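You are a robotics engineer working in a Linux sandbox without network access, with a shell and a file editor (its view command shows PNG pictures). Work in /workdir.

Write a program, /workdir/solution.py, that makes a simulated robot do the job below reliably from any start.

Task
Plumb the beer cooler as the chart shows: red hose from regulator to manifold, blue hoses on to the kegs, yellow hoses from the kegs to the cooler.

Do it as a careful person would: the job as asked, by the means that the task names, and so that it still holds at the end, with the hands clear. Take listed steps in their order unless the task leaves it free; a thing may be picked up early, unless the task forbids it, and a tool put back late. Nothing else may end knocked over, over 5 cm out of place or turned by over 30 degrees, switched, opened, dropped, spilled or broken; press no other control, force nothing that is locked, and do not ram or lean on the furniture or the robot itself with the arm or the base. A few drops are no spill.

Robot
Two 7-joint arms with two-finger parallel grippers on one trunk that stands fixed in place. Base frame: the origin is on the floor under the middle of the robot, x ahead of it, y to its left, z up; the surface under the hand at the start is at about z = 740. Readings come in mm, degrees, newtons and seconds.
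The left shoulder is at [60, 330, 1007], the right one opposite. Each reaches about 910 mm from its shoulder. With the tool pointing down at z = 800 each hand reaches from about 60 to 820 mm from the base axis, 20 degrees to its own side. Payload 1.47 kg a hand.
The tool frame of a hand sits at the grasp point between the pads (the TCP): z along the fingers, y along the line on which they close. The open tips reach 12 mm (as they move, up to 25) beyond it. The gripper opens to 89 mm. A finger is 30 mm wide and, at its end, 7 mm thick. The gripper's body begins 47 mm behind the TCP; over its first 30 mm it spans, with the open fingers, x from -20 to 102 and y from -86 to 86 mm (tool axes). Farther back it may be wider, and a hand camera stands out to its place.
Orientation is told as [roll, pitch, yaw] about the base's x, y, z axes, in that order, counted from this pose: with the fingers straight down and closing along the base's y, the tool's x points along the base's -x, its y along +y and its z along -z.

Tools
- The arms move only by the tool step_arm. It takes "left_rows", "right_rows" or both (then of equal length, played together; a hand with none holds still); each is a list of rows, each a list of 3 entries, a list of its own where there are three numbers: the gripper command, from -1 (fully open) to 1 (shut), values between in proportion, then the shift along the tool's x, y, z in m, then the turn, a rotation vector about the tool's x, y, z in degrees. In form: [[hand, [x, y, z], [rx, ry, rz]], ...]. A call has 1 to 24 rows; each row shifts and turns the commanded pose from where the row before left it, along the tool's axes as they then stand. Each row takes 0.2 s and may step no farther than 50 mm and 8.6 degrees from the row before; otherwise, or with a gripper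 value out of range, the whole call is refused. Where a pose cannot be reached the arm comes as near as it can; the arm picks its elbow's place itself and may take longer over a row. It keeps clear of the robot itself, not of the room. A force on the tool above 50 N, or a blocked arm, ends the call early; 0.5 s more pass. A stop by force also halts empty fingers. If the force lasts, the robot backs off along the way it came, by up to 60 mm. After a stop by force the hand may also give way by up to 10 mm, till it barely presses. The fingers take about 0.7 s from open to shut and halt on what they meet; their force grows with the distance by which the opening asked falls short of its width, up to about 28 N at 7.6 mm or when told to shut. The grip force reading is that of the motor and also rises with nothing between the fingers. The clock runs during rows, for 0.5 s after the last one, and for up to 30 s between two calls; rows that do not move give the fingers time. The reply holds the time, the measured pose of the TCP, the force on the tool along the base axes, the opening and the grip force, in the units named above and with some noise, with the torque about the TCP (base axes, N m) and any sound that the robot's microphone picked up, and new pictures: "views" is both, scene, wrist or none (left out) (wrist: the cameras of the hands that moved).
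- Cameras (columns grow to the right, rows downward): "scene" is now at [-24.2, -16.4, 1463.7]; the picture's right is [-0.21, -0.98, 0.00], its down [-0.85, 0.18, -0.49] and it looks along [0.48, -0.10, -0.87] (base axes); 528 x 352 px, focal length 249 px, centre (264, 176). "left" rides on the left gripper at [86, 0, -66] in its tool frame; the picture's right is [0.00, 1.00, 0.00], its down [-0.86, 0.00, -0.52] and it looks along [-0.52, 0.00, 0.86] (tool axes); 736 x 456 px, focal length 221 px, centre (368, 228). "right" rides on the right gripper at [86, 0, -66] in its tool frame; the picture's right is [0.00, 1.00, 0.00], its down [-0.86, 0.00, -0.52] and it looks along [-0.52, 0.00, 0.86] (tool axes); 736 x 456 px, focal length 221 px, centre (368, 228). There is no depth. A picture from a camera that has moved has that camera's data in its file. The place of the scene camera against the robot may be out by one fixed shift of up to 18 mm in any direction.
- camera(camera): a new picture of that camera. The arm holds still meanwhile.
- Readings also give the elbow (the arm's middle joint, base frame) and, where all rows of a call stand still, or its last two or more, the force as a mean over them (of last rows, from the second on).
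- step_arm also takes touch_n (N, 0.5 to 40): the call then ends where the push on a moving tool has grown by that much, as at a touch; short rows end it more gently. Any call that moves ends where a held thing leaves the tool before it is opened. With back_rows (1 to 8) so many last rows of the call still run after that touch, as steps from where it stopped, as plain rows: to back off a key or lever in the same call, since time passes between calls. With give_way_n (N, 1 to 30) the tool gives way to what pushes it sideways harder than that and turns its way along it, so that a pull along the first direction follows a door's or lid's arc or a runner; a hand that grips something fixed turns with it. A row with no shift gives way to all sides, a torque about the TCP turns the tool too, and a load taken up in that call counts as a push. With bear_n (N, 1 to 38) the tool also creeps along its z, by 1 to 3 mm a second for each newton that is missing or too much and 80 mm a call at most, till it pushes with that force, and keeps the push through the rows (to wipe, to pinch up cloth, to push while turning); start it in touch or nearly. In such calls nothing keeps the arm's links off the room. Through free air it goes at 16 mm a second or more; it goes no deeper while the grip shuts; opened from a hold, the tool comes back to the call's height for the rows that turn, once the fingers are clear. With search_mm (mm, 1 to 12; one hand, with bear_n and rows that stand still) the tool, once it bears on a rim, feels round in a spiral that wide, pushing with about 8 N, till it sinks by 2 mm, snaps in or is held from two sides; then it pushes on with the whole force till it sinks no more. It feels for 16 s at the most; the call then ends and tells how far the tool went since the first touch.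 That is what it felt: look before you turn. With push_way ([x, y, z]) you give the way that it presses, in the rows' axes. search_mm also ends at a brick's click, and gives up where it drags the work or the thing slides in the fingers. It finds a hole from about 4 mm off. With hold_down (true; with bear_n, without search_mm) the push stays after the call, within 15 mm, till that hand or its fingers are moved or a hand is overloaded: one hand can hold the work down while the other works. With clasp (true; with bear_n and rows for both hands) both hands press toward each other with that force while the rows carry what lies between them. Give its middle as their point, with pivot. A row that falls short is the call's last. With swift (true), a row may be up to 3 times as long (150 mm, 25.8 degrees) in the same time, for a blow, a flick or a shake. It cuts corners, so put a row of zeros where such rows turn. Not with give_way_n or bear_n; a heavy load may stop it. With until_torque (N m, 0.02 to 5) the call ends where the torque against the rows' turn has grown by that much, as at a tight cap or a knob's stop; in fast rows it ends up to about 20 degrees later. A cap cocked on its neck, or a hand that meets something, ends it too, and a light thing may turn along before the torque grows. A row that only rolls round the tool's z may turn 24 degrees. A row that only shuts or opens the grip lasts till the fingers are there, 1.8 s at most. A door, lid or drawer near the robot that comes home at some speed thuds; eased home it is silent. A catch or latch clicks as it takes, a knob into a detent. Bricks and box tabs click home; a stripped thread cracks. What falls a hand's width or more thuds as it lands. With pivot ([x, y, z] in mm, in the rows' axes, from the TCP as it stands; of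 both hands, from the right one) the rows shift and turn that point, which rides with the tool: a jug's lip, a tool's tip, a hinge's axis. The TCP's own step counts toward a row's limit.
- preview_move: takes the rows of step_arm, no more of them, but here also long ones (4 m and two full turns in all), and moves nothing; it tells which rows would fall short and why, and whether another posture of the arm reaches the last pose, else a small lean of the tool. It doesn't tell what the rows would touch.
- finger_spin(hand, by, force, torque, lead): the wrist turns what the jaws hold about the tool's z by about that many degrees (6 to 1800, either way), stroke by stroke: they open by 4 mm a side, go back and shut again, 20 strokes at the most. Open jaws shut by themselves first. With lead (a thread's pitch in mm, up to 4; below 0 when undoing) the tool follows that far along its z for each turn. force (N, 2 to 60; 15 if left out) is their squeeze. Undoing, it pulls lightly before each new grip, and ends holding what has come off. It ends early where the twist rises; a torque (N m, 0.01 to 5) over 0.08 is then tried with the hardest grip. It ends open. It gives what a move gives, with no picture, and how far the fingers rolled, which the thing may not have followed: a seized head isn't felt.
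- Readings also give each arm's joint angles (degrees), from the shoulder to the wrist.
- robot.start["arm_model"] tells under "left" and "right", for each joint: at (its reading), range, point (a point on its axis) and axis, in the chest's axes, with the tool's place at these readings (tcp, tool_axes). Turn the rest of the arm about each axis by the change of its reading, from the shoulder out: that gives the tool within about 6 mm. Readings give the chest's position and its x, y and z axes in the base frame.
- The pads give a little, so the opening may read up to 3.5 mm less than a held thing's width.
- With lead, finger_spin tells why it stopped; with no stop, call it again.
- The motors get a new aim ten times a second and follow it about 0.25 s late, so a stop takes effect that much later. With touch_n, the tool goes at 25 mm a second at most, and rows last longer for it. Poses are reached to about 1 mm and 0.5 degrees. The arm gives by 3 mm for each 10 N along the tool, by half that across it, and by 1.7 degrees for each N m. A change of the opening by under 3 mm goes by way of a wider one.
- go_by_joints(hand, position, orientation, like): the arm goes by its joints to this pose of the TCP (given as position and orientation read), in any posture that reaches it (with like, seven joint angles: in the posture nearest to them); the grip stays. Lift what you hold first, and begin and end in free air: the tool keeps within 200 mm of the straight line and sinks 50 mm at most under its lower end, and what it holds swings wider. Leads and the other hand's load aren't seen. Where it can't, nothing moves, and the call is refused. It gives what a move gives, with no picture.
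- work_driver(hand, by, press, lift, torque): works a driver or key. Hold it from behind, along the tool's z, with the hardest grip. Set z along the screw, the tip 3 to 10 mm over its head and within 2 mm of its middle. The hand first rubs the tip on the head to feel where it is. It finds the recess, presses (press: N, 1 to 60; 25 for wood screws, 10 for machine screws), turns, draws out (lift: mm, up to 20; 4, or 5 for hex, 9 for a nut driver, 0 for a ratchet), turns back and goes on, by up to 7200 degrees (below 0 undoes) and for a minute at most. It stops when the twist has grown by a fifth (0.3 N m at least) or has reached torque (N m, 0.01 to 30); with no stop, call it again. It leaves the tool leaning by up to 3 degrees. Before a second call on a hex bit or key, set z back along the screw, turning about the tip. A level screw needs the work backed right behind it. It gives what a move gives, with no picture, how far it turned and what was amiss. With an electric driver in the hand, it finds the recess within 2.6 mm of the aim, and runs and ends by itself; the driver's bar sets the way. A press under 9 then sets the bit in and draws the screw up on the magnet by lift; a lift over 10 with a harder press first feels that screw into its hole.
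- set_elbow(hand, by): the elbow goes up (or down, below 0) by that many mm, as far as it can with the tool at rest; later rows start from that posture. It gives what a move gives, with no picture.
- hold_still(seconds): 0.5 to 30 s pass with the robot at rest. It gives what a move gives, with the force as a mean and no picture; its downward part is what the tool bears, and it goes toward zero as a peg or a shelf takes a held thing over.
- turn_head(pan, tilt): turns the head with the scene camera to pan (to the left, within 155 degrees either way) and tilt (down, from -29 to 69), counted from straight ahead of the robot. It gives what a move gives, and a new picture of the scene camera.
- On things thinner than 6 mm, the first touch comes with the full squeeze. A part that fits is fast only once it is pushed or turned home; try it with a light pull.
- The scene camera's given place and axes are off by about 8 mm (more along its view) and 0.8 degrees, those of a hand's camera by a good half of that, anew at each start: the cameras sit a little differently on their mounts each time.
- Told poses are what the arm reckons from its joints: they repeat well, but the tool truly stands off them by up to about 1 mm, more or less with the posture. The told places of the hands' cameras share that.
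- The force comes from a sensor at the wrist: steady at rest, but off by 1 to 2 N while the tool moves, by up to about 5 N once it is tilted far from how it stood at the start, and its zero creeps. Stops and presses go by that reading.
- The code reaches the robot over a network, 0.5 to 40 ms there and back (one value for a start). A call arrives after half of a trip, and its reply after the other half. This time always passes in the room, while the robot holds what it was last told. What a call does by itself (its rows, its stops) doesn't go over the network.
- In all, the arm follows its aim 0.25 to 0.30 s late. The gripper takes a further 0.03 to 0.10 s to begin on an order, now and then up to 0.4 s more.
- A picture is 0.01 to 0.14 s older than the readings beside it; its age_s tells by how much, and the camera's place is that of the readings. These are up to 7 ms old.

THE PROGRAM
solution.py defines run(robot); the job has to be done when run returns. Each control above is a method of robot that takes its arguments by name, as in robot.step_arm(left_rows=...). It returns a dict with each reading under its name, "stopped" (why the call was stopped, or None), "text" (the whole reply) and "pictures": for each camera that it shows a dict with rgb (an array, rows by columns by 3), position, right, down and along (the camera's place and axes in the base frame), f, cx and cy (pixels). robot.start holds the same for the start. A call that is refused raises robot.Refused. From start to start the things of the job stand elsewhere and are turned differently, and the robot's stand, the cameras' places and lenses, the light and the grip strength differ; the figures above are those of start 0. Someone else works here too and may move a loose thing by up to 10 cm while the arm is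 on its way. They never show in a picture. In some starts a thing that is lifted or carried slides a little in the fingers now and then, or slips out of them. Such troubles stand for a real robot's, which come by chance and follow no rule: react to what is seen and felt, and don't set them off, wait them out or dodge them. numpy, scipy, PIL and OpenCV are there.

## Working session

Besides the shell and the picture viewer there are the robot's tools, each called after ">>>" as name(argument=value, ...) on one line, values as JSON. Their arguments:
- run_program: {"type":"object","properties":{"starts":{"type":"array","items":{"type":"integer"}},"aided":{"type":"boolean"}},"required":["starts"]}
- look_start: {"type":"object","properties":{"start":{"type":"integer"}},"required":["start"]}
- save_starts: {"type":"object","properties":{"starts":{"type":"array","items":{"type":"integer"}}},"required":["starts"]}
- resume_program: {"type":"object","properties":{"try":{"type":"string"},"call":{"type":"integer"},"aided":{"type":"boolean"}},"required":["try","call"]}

Start 0 reads:
time: 0.0
left_position: [381.1, 263.2, 1068.2]
left_orientation: [0.1, -0.2, 0.0]
left_wrist_force: [0.0, 0.0, 0.0]
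left_torque: [0.0, 0.0, 0.0]
left_finger_gap: 88.9
left_finger_force: 0.0
left_joint angles: [80.1, -49.1, -43.9, 125.5, -31.9, 93.6, -134.3]
left_elbow: [62.1, 530.0, 1227.1]
right_position: [444.0, -130.1, 1036.0]
right_orientation: [0.0, 0.0, -0.1]
right_wrist_force: [0.0, 0.0, 0.0]
right_torque: [0.0, 0.0, 0.0]
right_finger_gap: 88.9
right_finger_force: 0.0
right_joint angles: [52.9, -9.7, -23.4, 115.1, -4.0, 73.9, -149.1]
right_elbow: [75.0, -344.1, 1304.0]
chest position: [-0.1, -0.0, 1007.2]
chest axes: [[1.0, 0.0, 0.0], [0.0, 1.0, 0.0], [0.0, 0.0, 1.0]]
head pan, tilt: [-11.9, 60.8]
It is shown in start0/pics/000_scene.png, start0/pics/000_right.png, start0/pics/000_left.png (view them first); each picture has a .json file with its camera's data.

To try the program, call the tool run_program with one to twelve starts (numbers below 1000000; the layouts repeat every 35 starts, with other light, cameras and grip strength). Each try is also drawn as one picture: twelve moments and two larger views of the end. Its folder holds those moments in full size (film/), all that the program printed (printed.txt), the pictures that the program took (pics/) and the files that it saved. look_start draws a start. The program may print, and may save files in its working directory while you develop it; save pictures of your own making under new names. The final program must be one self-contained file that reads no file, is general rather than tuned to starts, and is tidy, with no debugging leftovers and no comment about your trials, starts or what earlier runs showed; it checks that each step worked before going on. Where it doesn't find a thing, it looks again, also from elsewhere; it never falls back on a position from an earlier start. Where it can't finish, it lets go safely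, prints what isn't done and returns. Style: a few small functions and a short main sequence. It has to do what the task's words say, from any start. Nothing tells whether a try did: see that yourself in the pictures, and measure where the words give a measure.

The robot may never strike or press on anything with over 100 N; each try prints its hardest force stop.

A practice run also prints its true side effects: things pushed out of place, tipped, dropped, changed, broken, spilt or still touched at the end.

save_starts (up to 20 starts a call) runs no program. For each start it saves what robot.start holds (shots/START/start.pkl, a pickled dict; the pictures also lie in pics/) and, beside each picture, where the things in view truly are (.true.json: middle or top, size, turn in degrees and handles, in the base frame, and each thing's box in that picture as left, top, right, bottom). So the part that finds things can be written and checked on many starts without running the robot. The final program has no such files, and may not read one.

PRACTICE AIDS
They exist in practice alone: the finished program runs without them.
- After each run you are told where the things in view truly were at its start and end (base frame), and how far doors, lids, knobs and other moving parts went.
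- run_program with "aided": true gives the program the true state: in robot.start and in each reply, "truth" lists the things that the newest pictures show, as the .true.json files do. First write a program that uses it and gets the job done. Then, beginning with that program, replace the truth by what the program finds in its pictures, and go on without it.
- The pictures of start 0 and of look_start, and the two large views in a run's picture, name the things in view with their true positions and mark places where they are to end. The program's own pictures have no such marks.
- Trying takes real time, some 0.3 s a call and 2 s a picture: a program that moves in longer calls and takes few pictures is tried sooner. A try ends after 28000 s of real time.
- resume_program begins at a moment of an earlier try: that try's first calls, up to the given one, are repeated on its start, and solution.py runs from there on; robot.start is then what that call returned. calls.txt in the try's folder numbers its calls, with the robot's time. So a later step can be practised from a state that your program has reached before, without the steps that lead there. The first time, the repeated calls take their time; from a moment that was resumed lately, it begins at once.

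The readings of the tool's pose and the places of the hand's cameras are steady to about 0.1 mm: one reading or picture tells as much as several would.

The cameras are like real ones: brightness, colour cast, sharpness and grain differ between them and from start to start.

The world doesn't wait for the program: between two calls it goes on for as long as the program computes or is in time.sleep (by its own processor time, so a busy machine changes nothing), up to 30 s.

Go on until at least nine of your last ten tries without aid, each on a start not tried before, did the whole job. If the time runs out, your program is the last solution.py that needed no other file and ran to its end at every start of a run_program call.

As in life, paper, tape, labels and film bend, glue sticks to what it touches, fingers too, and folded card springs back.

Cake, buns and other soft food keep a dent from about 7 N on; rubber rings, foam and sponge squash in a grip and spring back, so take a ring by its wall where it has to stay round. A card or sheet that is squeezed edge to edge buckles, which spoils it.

```bash
cd /workdir; ls -laR . | head -50; cat start0/pics/*.json; nproc; python3 -V
```

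```text
.:
total 16
drwxr-xr-x  4 agent agent 4096 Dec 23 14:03 .
drwxr-xr-x 22 root  root  4096 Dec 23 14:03 ..
drwxr-xr-x  2 agent agent 4096 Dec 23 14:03 pics
drwxr-xr-x  3 agent agent 4096 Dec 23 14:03 start0

./pics:
total 8
drwxr-xr-x 2 agent agent 4096 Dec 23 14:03 .
drwxr-xr-x 4 agent agent 4096 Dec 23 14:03 ..

./start0:
total 12
drwxr-xr-x 3 agent agent 4096 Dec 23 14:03 .
drwxr-xr-x 4 agent agent 4096 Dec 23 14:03 ..
drwxr-xr-x 2 agent agent 4096 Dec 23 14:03 pics

./start0/pics:
total 1336
drwxr-xr-x 2 agent agent   4096 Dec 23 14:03 .
drwxr-xr-x 3 agent agent   4096 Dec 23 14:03 ..
-rw-r--r-- 1 agent agent    193 Jan  1  1970 000_left.json
-rw-r--r-- 1 agent agent 510002 Jan  1  1970 000_left.png
-rw-r--r-- 1 agent agent    195 Jan  1  1970 000_right.json
-rw-r--r-- 1 agent agent 495423 Jan  1  1970 000_right.png
-rw-r--r-- 1 agent agent    197 Jan  1  1970 000_scene.json
-rw-r--r-- 1 agent agent 336767 Jan  1  1970 000_scene.png
{"position": [294.4, 262.7, 1134.1], "right": [0.0003, 1.0, 0.0029], "down": [0.8544, -0.0017, 0.5197], "along": [0.5197, 0.0022, -0.8544], "f": 220.8, "cx": 368.0, "cy": 228.0, "age_s": 0.109}{"position": [357.6, -130.2, 1102.9], "right": [0.0017, 1.0, 0.0001], "down": [0.8566, -0.0014, 0.5161], "along": [0.5161, -0.0008, -0.8566], "f": 220.8, "cx": 368.0, "cy": 228.0, "age_s": 0.087}{"position": [-24.2, -16.4, 1463.7], "right": [-0.2067, -0.9784, 0.0], "down": [-0.8545, 0.1805, -0.4871], "along": [0.4766, -0.1007, -0.8733], "f": 248.9, "cx": 264.0, "cy": 176.0, "age_s": 0.098}2
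Python 3.13.15
```

View /workdir/start0/pics/000_scene.png

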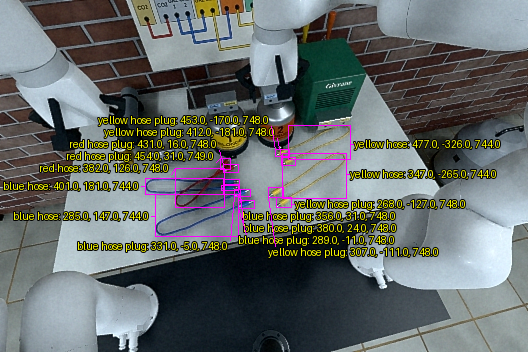

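View /workdir/start0/pics/000_right.png

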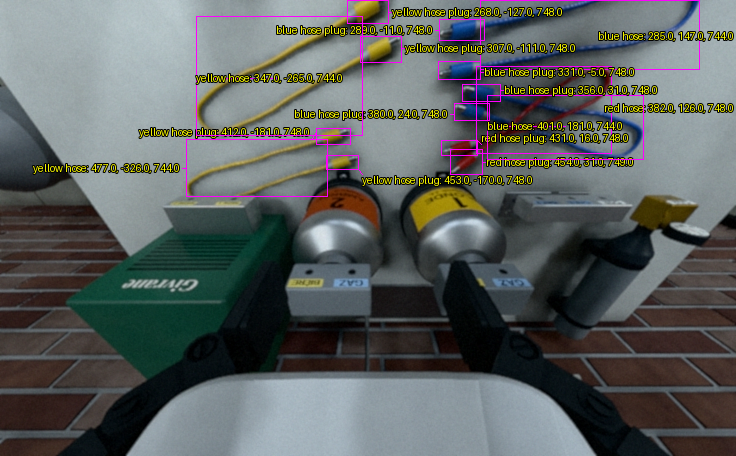

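View /workdir/start0/pics/000_left.png

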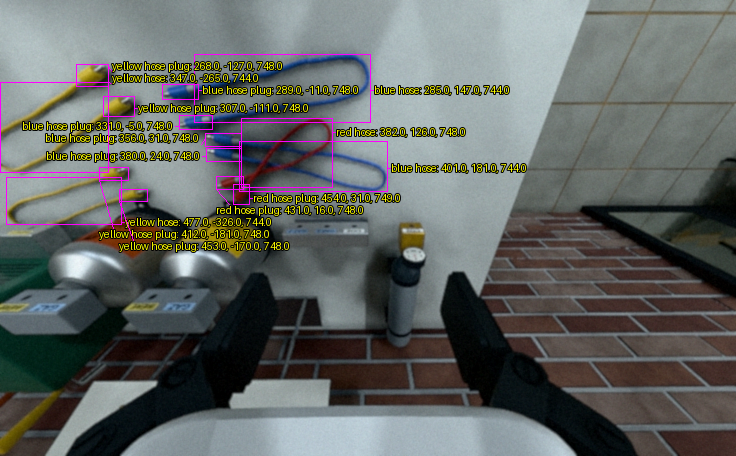

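>>> save_starts(starts=[0,1,2,3,4,5,6,7,8,9,10,11,12,13,14,15,16,17,18,19])

```text
shots/0: start.pkl, pics/000_scene.true.json, pics/000_right.true.json, pics/000_left.true.json
shots/1: start.pkl, pics/000_scene.true.json, pics/000_right.true.json, pics/000_left.true.json
shots/2: start.pkl, pics/000_scene.true.json, pics/000_right.true.json, pics/000_left.true.json
shots/3: start.pkl, pics/000_scene.true.json, pics/000_right.true.json, pics/000_left.true.json
shots/4: start.pkl, pics/000_scene.true.json, pics/000_right.true.json, pics/000_left.true.json
shots/5: start.pkl, pics/000_scene.true.json, pics/000_right.true.json, pics/000_left.true.json
shots/6: start.pkl, pics/000_scene.true.json, pics/000_right.true.json, pics/000_left.true.json
shots/7: start.pkl, pics/000_scene.true.json, pics/000_right.true.json, pics/000_left.true.json
shots/8: start.pkl, pics/000_scene.true.json, pics/000_right.true.json, pics/000_left.true.json
shots/9: start.pkl, pics/000_scene.true.json, pics/000_right.true.json, pics/000_left.true.json
shots/10: start.pkl, pics/000_scene.true.json, pics/000_right.true.json, pics/000_left.true.json
shots/11: start.pkl, pics/000_scene.true.json, pics/000_right.true.json, pics/000_left.true.json
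shots/12: start.pkl, pics/000_scene.true.json, pics/000_right.true.json, pics/000_left.true.json
shots/13: start.pkl, pics/000_scene.true.json, pics/000_right.true.json, pics/000_left.true.json
shots/14: start.pkl, pics/000_scene.true.json, pics/000_right.true.json, pics/000_left.true.json
shots/15: start.pkl, pics/000_scene.true.json, pics/000_right.true.json, pics/000_left.true.json
shots/16: start.pkl, pics/000_scene.true.json, pics/000_right.true.json, pics/000_left.true.json
shots/17: start.pkl, pics/000_scene.true.json, pics/000_right.true.json, pics/000_left.true.json
shots/18: start.pkl, pics/000_scene.true.json, pics/000_right.true.json, pics/000_left.true.json
shots/19: start.pkl, pics/000_scene.true.json, pics/000_right.true.json, pics/000_left.true.json
```

>>> save_starts(starts=[20,21,22,23,24,25,26,27,28,29,30,31,32,33,34])

```text
shots/20: start.pkl, pics/000_scene.true.json, pics/000_right.true.json, pics/000_left.true.json
shots/21: start.pkl, pics/000_scene.true.json, pics/000_right.true.json, pics/000_left.true.json
shots/22: start.pkl, pics/000_scene.true.json, pics/000_right.true.json, pics/000_left.true.json
shots/23: start.pkl, pics/000_scene.true.json, pics/000_right.true.json, pics/000_left.true.json
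shots/24: start.pkl, pics/000_scene.true.json, pics/000_right.true.json, pics/000_left.true.json
shots/25: start.pkl, pics/000_scene.true.json, pics/000_right.true.json, pics/000_left.true.json
shots/26: start.pkl, pics/000_scene.true.json, pics/000_right.true.json, pics/000_left.true.json
shots/27: start.pkl, pics/000_scene.true.json, pics/000_right.true.json, pics/000_left.true.json
shots/28: start.pkl, pics/000_scene.true.json, pics/000_right.true.json, pics/000_left.true.json
shots/29: start.pkl, pics/000_scene.true.json, pics/000_right.true.json, pics/000_left.true.json
shots/30: start.pkl, pics/000_scene.true.json, pics/000_right.true.json, pics/000_left.true.json
shots/31: start.pkl, pics/000_scene.true.json, pics/000_right.true.json, pics/000_left.true.json
shots/32: start.pkl, pics/000_scene.true.json, pics/000_right.true.json, pics/000_left.true.json
shots/33: start.pkl, pics/000_scene.true.json, pics/000_right.true.json, pics/000_left.true.json
shots/34: start.pkl, pics/000_scene.true.json, pics/000_right.true.json, pics/000_left.true.json
```

```bash
cd /workdir; ls -R shots/0; python3 -c "
import json,pickle
for c in ['scene','left','right']:
    d=json.load(open(f'shots/0/pics/000_{c}.true.json'))
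    print(c, type(d))
    for t in (d if isinstance(d,list) else d.items()): print(t)
s=pickle.load(open('shots/0/start.pkl','rb'))
for k,v in s.items():
    if k!='pictures': print(k, v)
print({k:(v if k!='rgb' else v.shape) for k,v in s['pictures']['scene'].items()})
"; pip list 2>/dev/null; free -g; which gcc g++ cc
```

```text
shots/0:
pics
start.pkl

shots/0/pics:
000_left.json
000_left.png
000_left.true.json
000_right.json
000_right.png
000_right.true.json
000_scene.json
000_scene.png
000_scene.true.json
scene <class 'dict'>
('time_s', 0.0)
('things', [{'name': 'red hose', 'centre': [382.0, 126.0, 748.0], 'corners': [[352.0, 207.0, 746.0], [329.0, 193.0, 743.0], [424.0, 40.0, 748.0], [437.0, 48.0, 752.0]], 'top_z': 753.0, 'box': [175, 168, 224, 207]}, {'name': 'red hose plug', 'centre': [454.0, 31.0, 749.0], 'size': [16.0, 16.0, 53.0], 'yaw': -87.0, 'tilt': 83, 'foot_top_z': [737.0, 761.0], 'box': [220, 158, 230, 169]}, {'name': 'red hose plug', 'centre': [431.0, 16.0, 748.0], 'size': [16.0, 16.0, 53.0], 'yaw': -159.0, 'tilt': 89, 'foot_top_z': [739.0, 757.0], 'box': [223, 164, 238, 172]}, {'name': 'blue hose', 'centre': [401.0, 181.0, 744.0], 'corners': [[412.0, 298.0, 743.0], [361.0, 55.0, 748.0], [386.0, 48.0, 748.0], [444.0, 292.0, 743.0]], 'top_z': 748.0, 'box': [145, 178, 223, 194]}, {'name': 'blue hose plug', 'centre': [356.0, 31.0, 748.0], 'size': [16.0, 16.0, 53.0], 'yaw': 90.0, 'tilt': 90, 'foot_top_z': [740.0, 756.0], 'box': [221, 185, 238, 190]}, {'name': 'blue hose plug', 'centre': [380.0, 24.0, 748.0], 'size': [16.0, 16.0, 53.0], 'yaw': 147.0, 'tilt': 90, 'foot_top_z': [740.0, 756.0], 'box': [223, 179, 239, 184]}, {'name': 'blue hose', 'centre': [285.0, 147.0, 744.0], 'corners': [[283.0, 267.0, 743.0], [252.0, 260.0, 743.0], [286.0, 13.0, 748.0], [327.0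, 19.0, 748.0]], 'top_z': 748.0, 'box': [155, 194, 238, 236]}, {'name': 'blue hose plug', 'centre': [289.0, -11.0, 748.0], 'size': [16.0, 16.0, 53.0], 'yaw': 162.0, 'tilt': 90, 'foot_top_z': [740.0, 756.0], 'box': [238, 200, 254, 208]}, {'name': 'blue hose plug', 'centre': [331.0, -5.0, 748.0], 'size': [16.0, 16.0, 53.0], 'yaw': 46.0, 'tilt': 90, 'foot_top_z': [740.0, 756.0], 'box': [234, 189, 250, 196]}, {'name': 'yellow hose', 'centre': [477.0, -326.0, 744.0], 'corners': [[460.0, -193.0, 748.0], [419.0, -205.0, 748.0], [495.0, -443.0, 743.0], [527.0, -435.0, 743.0]], 'top_z': 748.0, 'box': [288, 125, 350, 159]}, {'name': 'yellow hose plug', 'centre': [412.0, -181.0, 748.0], 'size': [16.0, 16.0, 53.0], 'yaw': 41.0, 'tilt': 90, 'foot_top_z': [740.0, 756.0], 'box': [281, 157, 295, 165]}, {'name': 'yellow hose plug', 'centre': [453.0, -170.0, 748.0], 'size': [16.0, 16.0, 53.0], 'yaw': 141.0, 'tilt': 90, 'foot_top_z': [740.0, 756.0], 'box': [275, 149, 289, 156]}, {'name': 'yellow hose', 'centre': [347.0, -265.0, 744.0], 'corners': [[317.0, -134.0, 748.0], [278.0, -150.0, 748.0], [377.0, -379.0, 743.0], [408.0, -368.0, 743.0]], 'top_z': 748.0, 'box': [282, 153, 346, 198]}, {'name': 'yellow hose plug', 'centre': [268.0, -127.0, 748.0], 'size': [16.0, 16.0, 53.0], 'yaw': 47.0, 'tilt': 90, 'foot_top_z': [740.0, 756.0], 'box': [276, 197, 291, 207]}, {'name': 'yellow hose plug', 'centre': [307.0, -111.0, 748.0], 'size': [16.0, 16.0, 53.0], 'yaw': 146.0, 'tilt': 90, 'foot_top_z': [740.0, 756.0], 'box': [268, 187, 283, 197]}])
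left <class 'dict'>
('time_s', 0.0)
('things', [{'name': 'red hose', 'centre': [382.0, 126.0, 748.0], 'corners': [[352.0, 207.0, 746.0], [329.0, 193.0, 743.0], [424.0, 40.0, 748.0], [437.0, 48.0, 752.0]], 'top_z': 753.0, 'box': [241, 118, 332, 187]}, {'name': 'red hose plug', 'centre': [454.0, 31.0, 749.0], 'size': [16.0, 16.0, 53.0], 'yaw': -87.0, 'tilt': 83, 'foot_top_z': [737.0, 761.0], 'box': [233, 184, 249, 204]}, {'name': 'red hose plug', 'centre': [431.0, 16.0, 748.0], 'size': [16.0, 16.0, 53.0], 'yaw': -159.0, 'tilt': 89, 'foot_top_z': [739.0, 757.0], 'box': [216, 176, 243, 189]}, {'name': 'blue hose', 'centre': [401.0, 181.0, 744.0], 'corners': [[412.0, 298.0, 743.0], [361.0, 55.0, 748.0], [386.0, 48.0, 748.0], [444.0, 292.0, 743.0]], 'top_z': 748.0, 'box': [239, 141, 387, 191]}, {'name': 'blue hose plug', 'centre': [356.0, 31.0, 748.0], 'size': [16.0, 16.0, 53.0], 'yaw': 90.0, 'tilt': 90, 'foot_top_z': [740.0, 756.0], 'box': [205, 133, 241, 146]}, {'name': 'blue hose plug', 'centre': [380.0, 24.0, 748.0], 'size': [16.0, 16.0, 53.0], 'yaw': 147.0, 'tilt': 90, 'foot_top_z': [740.0, 756.0], 'box': [206, 148, 241, 161]}, {'name': 'blue hose', 'centre': [285.0, 147.0, 744.0], 'corners': [[283.0, 267.0, 743.0], [252.0, 260.0, 743.0], [286.0, 13.0, 748.0], [327.0, 19.0, 748.0]], 'top_z': 748.0, 'box': [194, 54, 370, 122]}, {'name': 'blue hose plug', 'centre': [289.0, -11.0, 748.0], 'size': [16.0, 16.0, 53.0], 'yaw': 162.0, 'tilt': 90, 'foot_top_z': [740.0, 756.0], 'box': [162, 84, 198, 99]}, {'name': 'blue hose plug', 'centre': [331.0, -5.0, 748.0], 'size': [16.0, 16.0, 53.0], 'yaw': 46.0, 'tilt': 90, 'foot_top_z': [740.0, 756.0], 'box': [179, 115, 212, 129]}, {'name': 'yellow hose', 'centre': [477.0, -326.0, 744.0], 'corners': [[460.0, -193.0, 748.0], [419.0, -205.0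, 748.0], [495.0, -443.0, 743.0], [527.0, -435.0, 743.0]], 'top_z': 748.0, 'box': [6, 177, 121, 224]}, {'name': 'yellow hose plug', 'centre': [412.0, -181.0, 748.0], 'size': [16.0, 16.0, 53.0], 'yaw': 41.0, 'tilt': 90, 'foot_top_z': [740.0, 756.0], 'box': [99, 167, 128, 180]}, {'name': 'yellow hose plug', 'centre': [453.0, -170.0, 748.0], 'size': [16.0, 16.0, 53.0], 'yaw': 141.0, 'tilt': 90, 'foot_top_z': [740.0, 756.0], 'box': [119, 189, 147, 201]}, {'name': 'yellow hose', 'centre': [347.0, -265.0, 744.0], 'corners': [[317.0, -134.0, 748.0], [278.0, -150.0, 748.0], [377.0, -379.0, 743.0], [408.0, -368.0, 743.0]], 'top_z': 748.0, 'box': [0, 82, 108, 172]}, {'name': 'yellow hose plug', 'centre': [268.0, -127.0, 748.0], 'size': [16.0, 16.0, 53.0], 'yaw': 47.0, 'tilt': 90, 'foot_top_z': [740.0, 756.0], 'box': [76, 64, 108, 86]}, {'name': 'yellow hose plug', 'centre': [307.0, -111.0, 748.0], 'size': [16.0, 16.0, 53.0], 'yaw': 146.0, 'tilt': 90, 'foot_top_z': [740.0, 756.0], 'box': [103, 96, 134, 116]}])
right <class 'dict'>
('time_s', 0.0)
('things', [{'name': 'red hose', 'centre': [382.0, 126.0, 748.0], 'corners': [[352.0, 207.0, 746.0], [329.0, 193.0, 743.0], [424.0, 40.0, 748.0], [437.0, 48.0, 752.0]], 'top_z': 753.0, 'box': [476, 66, 611, 153]}, {'name': 'red hose plug', 'centre': [454.0, 31.0, 749.0], 'size': [16.0, 16.0, 53.0], 'yaw': -87.0, 'tilt': 83, 'foot_top_z': [737.0, 761.0], 'box': [450, 149, 482, 174]}, {'name': 'red hose plug', 'centre': [431.0, 16.0, 748.0], 'size': [16.0, 16.0, 53.0], 'yaw': -159.0, 'tilt': 89, 'foot_top_z': [739.0, 757.0], 'box': [441, 140, 477, 155]}, {'name': 'blue hose', 'centre': [401.0, 181.0, 744.0], 'corners': [[412.0, 298.0, 743.0], [361.0, 55.0, 748.0], [386.0, 48.0, 748.0], [444.0, 292.0, 743.0]], 'top_z': 748.0, 'box': [487, 95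, 643, 159]}, {'name': 'blue hose plug', 'centre': [356.0, 31.0, 748.0], 'size': [16.0, 16.0, 53.0], 'yaw': 90.0, 'tilt': 90, 'foot_top_z': [740.0, 756.0], 'box': [462, 84, 500, 101]}, {'name': 'blue hose plug', 'centre': [380.0, 24.0, 748.0], 'size': [16.0, 16.0, 53.0], 'yaw': 147.0, 'tilt': 90, 'foot_top_z': [740.0, 756.0], 'box': [454, 103, 489, 120]}, {'name': 'blue hose', 'centre': [285.0, 147.0, 744.0], 'corners': [[283.0, 267.0, 743.0], [252.0, 260.0, 743.0], [286.0, 13.0, 748.0], [327.0, 19.0, 748.0]], 'top_z': 748.0, 'box': [480, 0, 699, 69]}, {'name': 'blue hose plug', 'centre': [289.0, -11.0, 748.0], 'size': [16.0, 16.0, 53.0], 'yaw': 162.0, 'tilt': 90, 'foot_top_z': [740.0, 756.0], 'box': [439, 19, 484, 40]}, {'name': 'blue hose plug', 'centre': [331.0, -5.0, 748.0], 'size': [16.0, 16.0, 53.0], 'yaw': 46.0, 'tilt': 90, 'foot_top_z': [740.0, 756.0], 'box': [438, 61, 480, 79]}, {'name': 'yellow hose', 'centre': [477.0, -326.0, 744.0], 'corners': [[460.0, -193.0, 748.0], [419.0, -205.0, 748.0], [495.0, -443.0, 743.0], [527.0, -435.0, 743.0]], 'top_z': 748.0, 'box': [186, 139, 327, 196]}, {'name': 'yellow hose plug', 'centre': [412.0, -181.0, 748.0], 'size': [16.0, 16.0, 53.0], 'yaw': 41.0, 'tilt': 90, 'foot_top_z': [740.0, 756.0], 'box': [316, 128, 350, 144]}, {'name': 'yellow hose plug', 'centre': [453.0, -170.0, 748.0], 'size': [16.0, 16.0, 53.0], 'yaw': 141.0, 'tilt': 90, 'foot_top_z': [740.0, 756.0], 'box': [326, 155, 358, 169]}, {'name': 'yellow hose', 'centre': [347.0, -265.0, 744.0], 'corners': [[317.0, -134.0, 748.0], [278.0, -150.0, 748.0], [377.0, -379.0, 743.0], [408.0, -368.0, 743.0]], 'top_z': 748.0, 'box': [196, 16, 362, 135]}, {'name': 'yellow hose plug', 'centre': [268.0, -127.0, 748.0], 'size': [16.0, 16.0, 53.0], 'yaw': 47.0, 'tilt': 90, 'foot_top_z':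 [740.0, 756.0], 'box': [347, 0, 388, 23]}, {'name': 'yellow hose plug', 'centre': [307.0, -111.0, 748.0], 'size': [16.0, 16.0, 53.0], 'yaw': 146.0, 'tilt': 90, 'foot_top_z': [740.0, 756.0], 'box': [360, 36, 401, 62]}])
stopped None
text time: 0.0
left_position: [381.1, 263.2, 1068.2]
left_orientation: [0.1, -0.2, 0.0]
left_wrist_force: [0.0, 0.0, 0.0]
left_torque: [0.0, 0.0, 0.0]
left_finger_gap: 88.9
left_finger_force: 0.0
left_joint angles: [80.1, -49.1, -43.9, 125.5, -31.9, 93.6, -134.3]
left_elbow: [62.1, 530.0, 1227.1]
right_position: [444.0, -130.1, 1036.0]
right_orientation: [0.0, 0.0, -0.1]
right_wrist_force: [0.0, 0.0, 0.0]
right_torque: [0.0, 0.0, 0.0]
right_finger_gap: 88.9
right_finger_force: 0.0
right_joint angles: [52.9, -9.7, -23.4, 115.1, -4.0, 73.9, -149.1]
right_elbow: [75.0, -344.1, 1304.0]
chest position: [-0.1, -0.0, 1007.2]
chest axes: [[1.0, 0.0, 0.0], [0.0, 1.0, 0.0], [0.0, 0.0, 1.0]]
head pan, tilt: [-11.9, 60.8]
time 0.0
left_position [381.1, 263.2, 1068.2]
left_orientation [0.1, -0.2, 0.0]
left_wrist_force [0.0, 0.0, 0.0]
left_torque [0.0, 0.0, 0.0]
left_finger_gap 88.9
left_finger_force 0.0
left_joint angles [80.1, -49.1, -43.9, 125.5, -31.9, 93.6, -134.3]
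left_elbow [62.1, 530.0, 1227.1]
right_position [444.0, -130.1, 1036.0]
right_orientation [0.0, 0.0, -0.1]
right_wrist_force [0.0, 0.0, 0.0]
right_torque [0.0, 0.0, 0.0]
right_finger_gap 88.9
right_finger_force 0.0
right_joint angles [52.9, -9.7, -23.4, 115.1, -4.0, 73.9, -149.1]
right_elbow [75.0, -344.1, 1304.0]
chest position [-0.1, -0.0, 1007.2]
chest axes [[1.0, 0.0, 0.0], [0.0, 1.0, 0.0], [0.0, 0.0, 1.0]]
head pan, tilt [-11.9, 60.8]
arm_model {'left': {'at': [80.12, -49.1, -43.92, 125.5, -31.89, 93.57, -134.33], 'range': [[-175.0, 175.0], [-116.0, 118.0], [-175.0, 175.0], [-3.0, 181.0], [-175.0, 175.0], [-95.0, 178.0], [-175.0, 175.0]], 'point': [[60.0, 330.0, 0.0], [60.0, 330.0, 0.0], [22.0, 548.2, 191.8], [62.1, 530.0, 220.4], [327.2, 317.0, 307.8], [327.2, 317.0, 307.8], [380.7, 262.8, 210.9]], 'axis': [[0.0, 0.0, -1.0], [0.9852, 0.1716, 0.0], [0.1297, -0.7446, -0.6548], [0.6317, 0.571, -0.5243], [-0.6975, 0.7138, -0.0631], [0.715, 0.6991, 0.0035], [-0.003, -0.002, 1.0]], 'slides': [False, False, False, False, False, False, False], 'tcp': [381.1, 263.1, 61.1], 'tool_axes': [[-1.0, -0.0005, -0.003], [-0.0005, 1.0, 0.002], [0.003, 0.002, -1.0]]}, 'right': {'at': [52.87, -9.71, -23.4, 115.1, -4.01, 73.93, -149.07], 'range': [[-175.0, 175.0], [-116.0, 118.0], [-175.0, 175.0], [-3.0, 181.0], [-175.0, 175.0], [-95.0, 178.0], [-175.0, 175.0]], 'point': [[60.0, -330.0, 0.0], [60.0, -330.0, 0.0], [30.2, -369.4, 288.8], [75.5, -344.1, 296.9], [379.0, -168.9, 276.0], [379.0, -168.9, 276.0], [444.2, -129.9, 178.9]], 'axis': [[0.0, 0.0, 1.0], [-0.7972, 0.6037, 0.0], [-0.1018, -0.1345, 0.9857], [-0.4954, 0.8661, 0.067], [0.8244, 0.493, -0.2779], [-0.5133, 0.8582, -0.0001], [-0.0009, -0.0006, -1.0]], 'slides': [False, False, False, False, False, False, False], 'tcp': [444.0,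 -130.0, 29.1], 'tool_axes': [[-1.0, 0.0009, 0.0009], [0.0009, 1.0, -0.0006], [-0.0009, -0.0006, -1.0]]}}
{'position': array([ -24.2,  -16.4, 1463.7]), 'right': array([-0.2067, -0.9784,  0.    ]), 'down': array([-0.8545,  0.1805, -0.4871]), 'along': array([ 0.4766, -0.1007, -0.8733]), 'f': 248.9, 'cx': 264.0, 'cy': 176.0, 'age_s': 0.098, 'rgb': (352, 528, 3)}
               total        used        free      shared  buff/cache   available
Mem:               3           0           3           0           0           3
Swap:              0           0           0which: no gcc in (/usr/local/sbin:/usr/local/bin:/usr/sbin:/usr/bin:/sbin:/bin)
which: no g++ in (/usr/local/sbin:/usr/local/bin:/usr/sbin:/usr/bin:/sbin:/bin)
which: no cc in (/usr/local/sbin:/usr/local/bin:/usr/sbin:/usr/bin:/sbin:/bin)
```

```bash
cd /workdir; mkdir -p v; python3 -c "
from PIL import Image
for g in range(4):
    W=Image.new('RGB',(528*3,352*3))
    for i in range(9):
        s=g*9+i
        if s>34: break
        W.paste(Image.open(f'shots/{s}/pics/000_scene.png'),(528*(i%3),352*(i//3)))
    W.save(f'v/sc{g}.png')
import cv2,scipy,numpy;print(cv2.__version__,scipy.__version__,numpy.__version__)
"; python3 -c "import torch" ; python3 -c "import sklearn"; python3 -c "import matplotlib"; python3 -c "import mujoco"; ls /usr/local/lib/python3.13/site-packages
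```

```text
4.12.0 1.16.1 2.3.5Traceback (most recent call last):
  File "<string>", line 1, in <module>
    import torch
ModuleNotFoundError: No module named 'torch'
Traceback (most recent call last):
  File "<string>", line 1, in <module>
    import sklearn
ModuleNotFoundError: No module named 'sklearn'
Traceback (most recent call last):
  File "<string>", line 1, in <module>
    import matplotlib
ModuleNotFoundError: No module named 'matplotlib'
```

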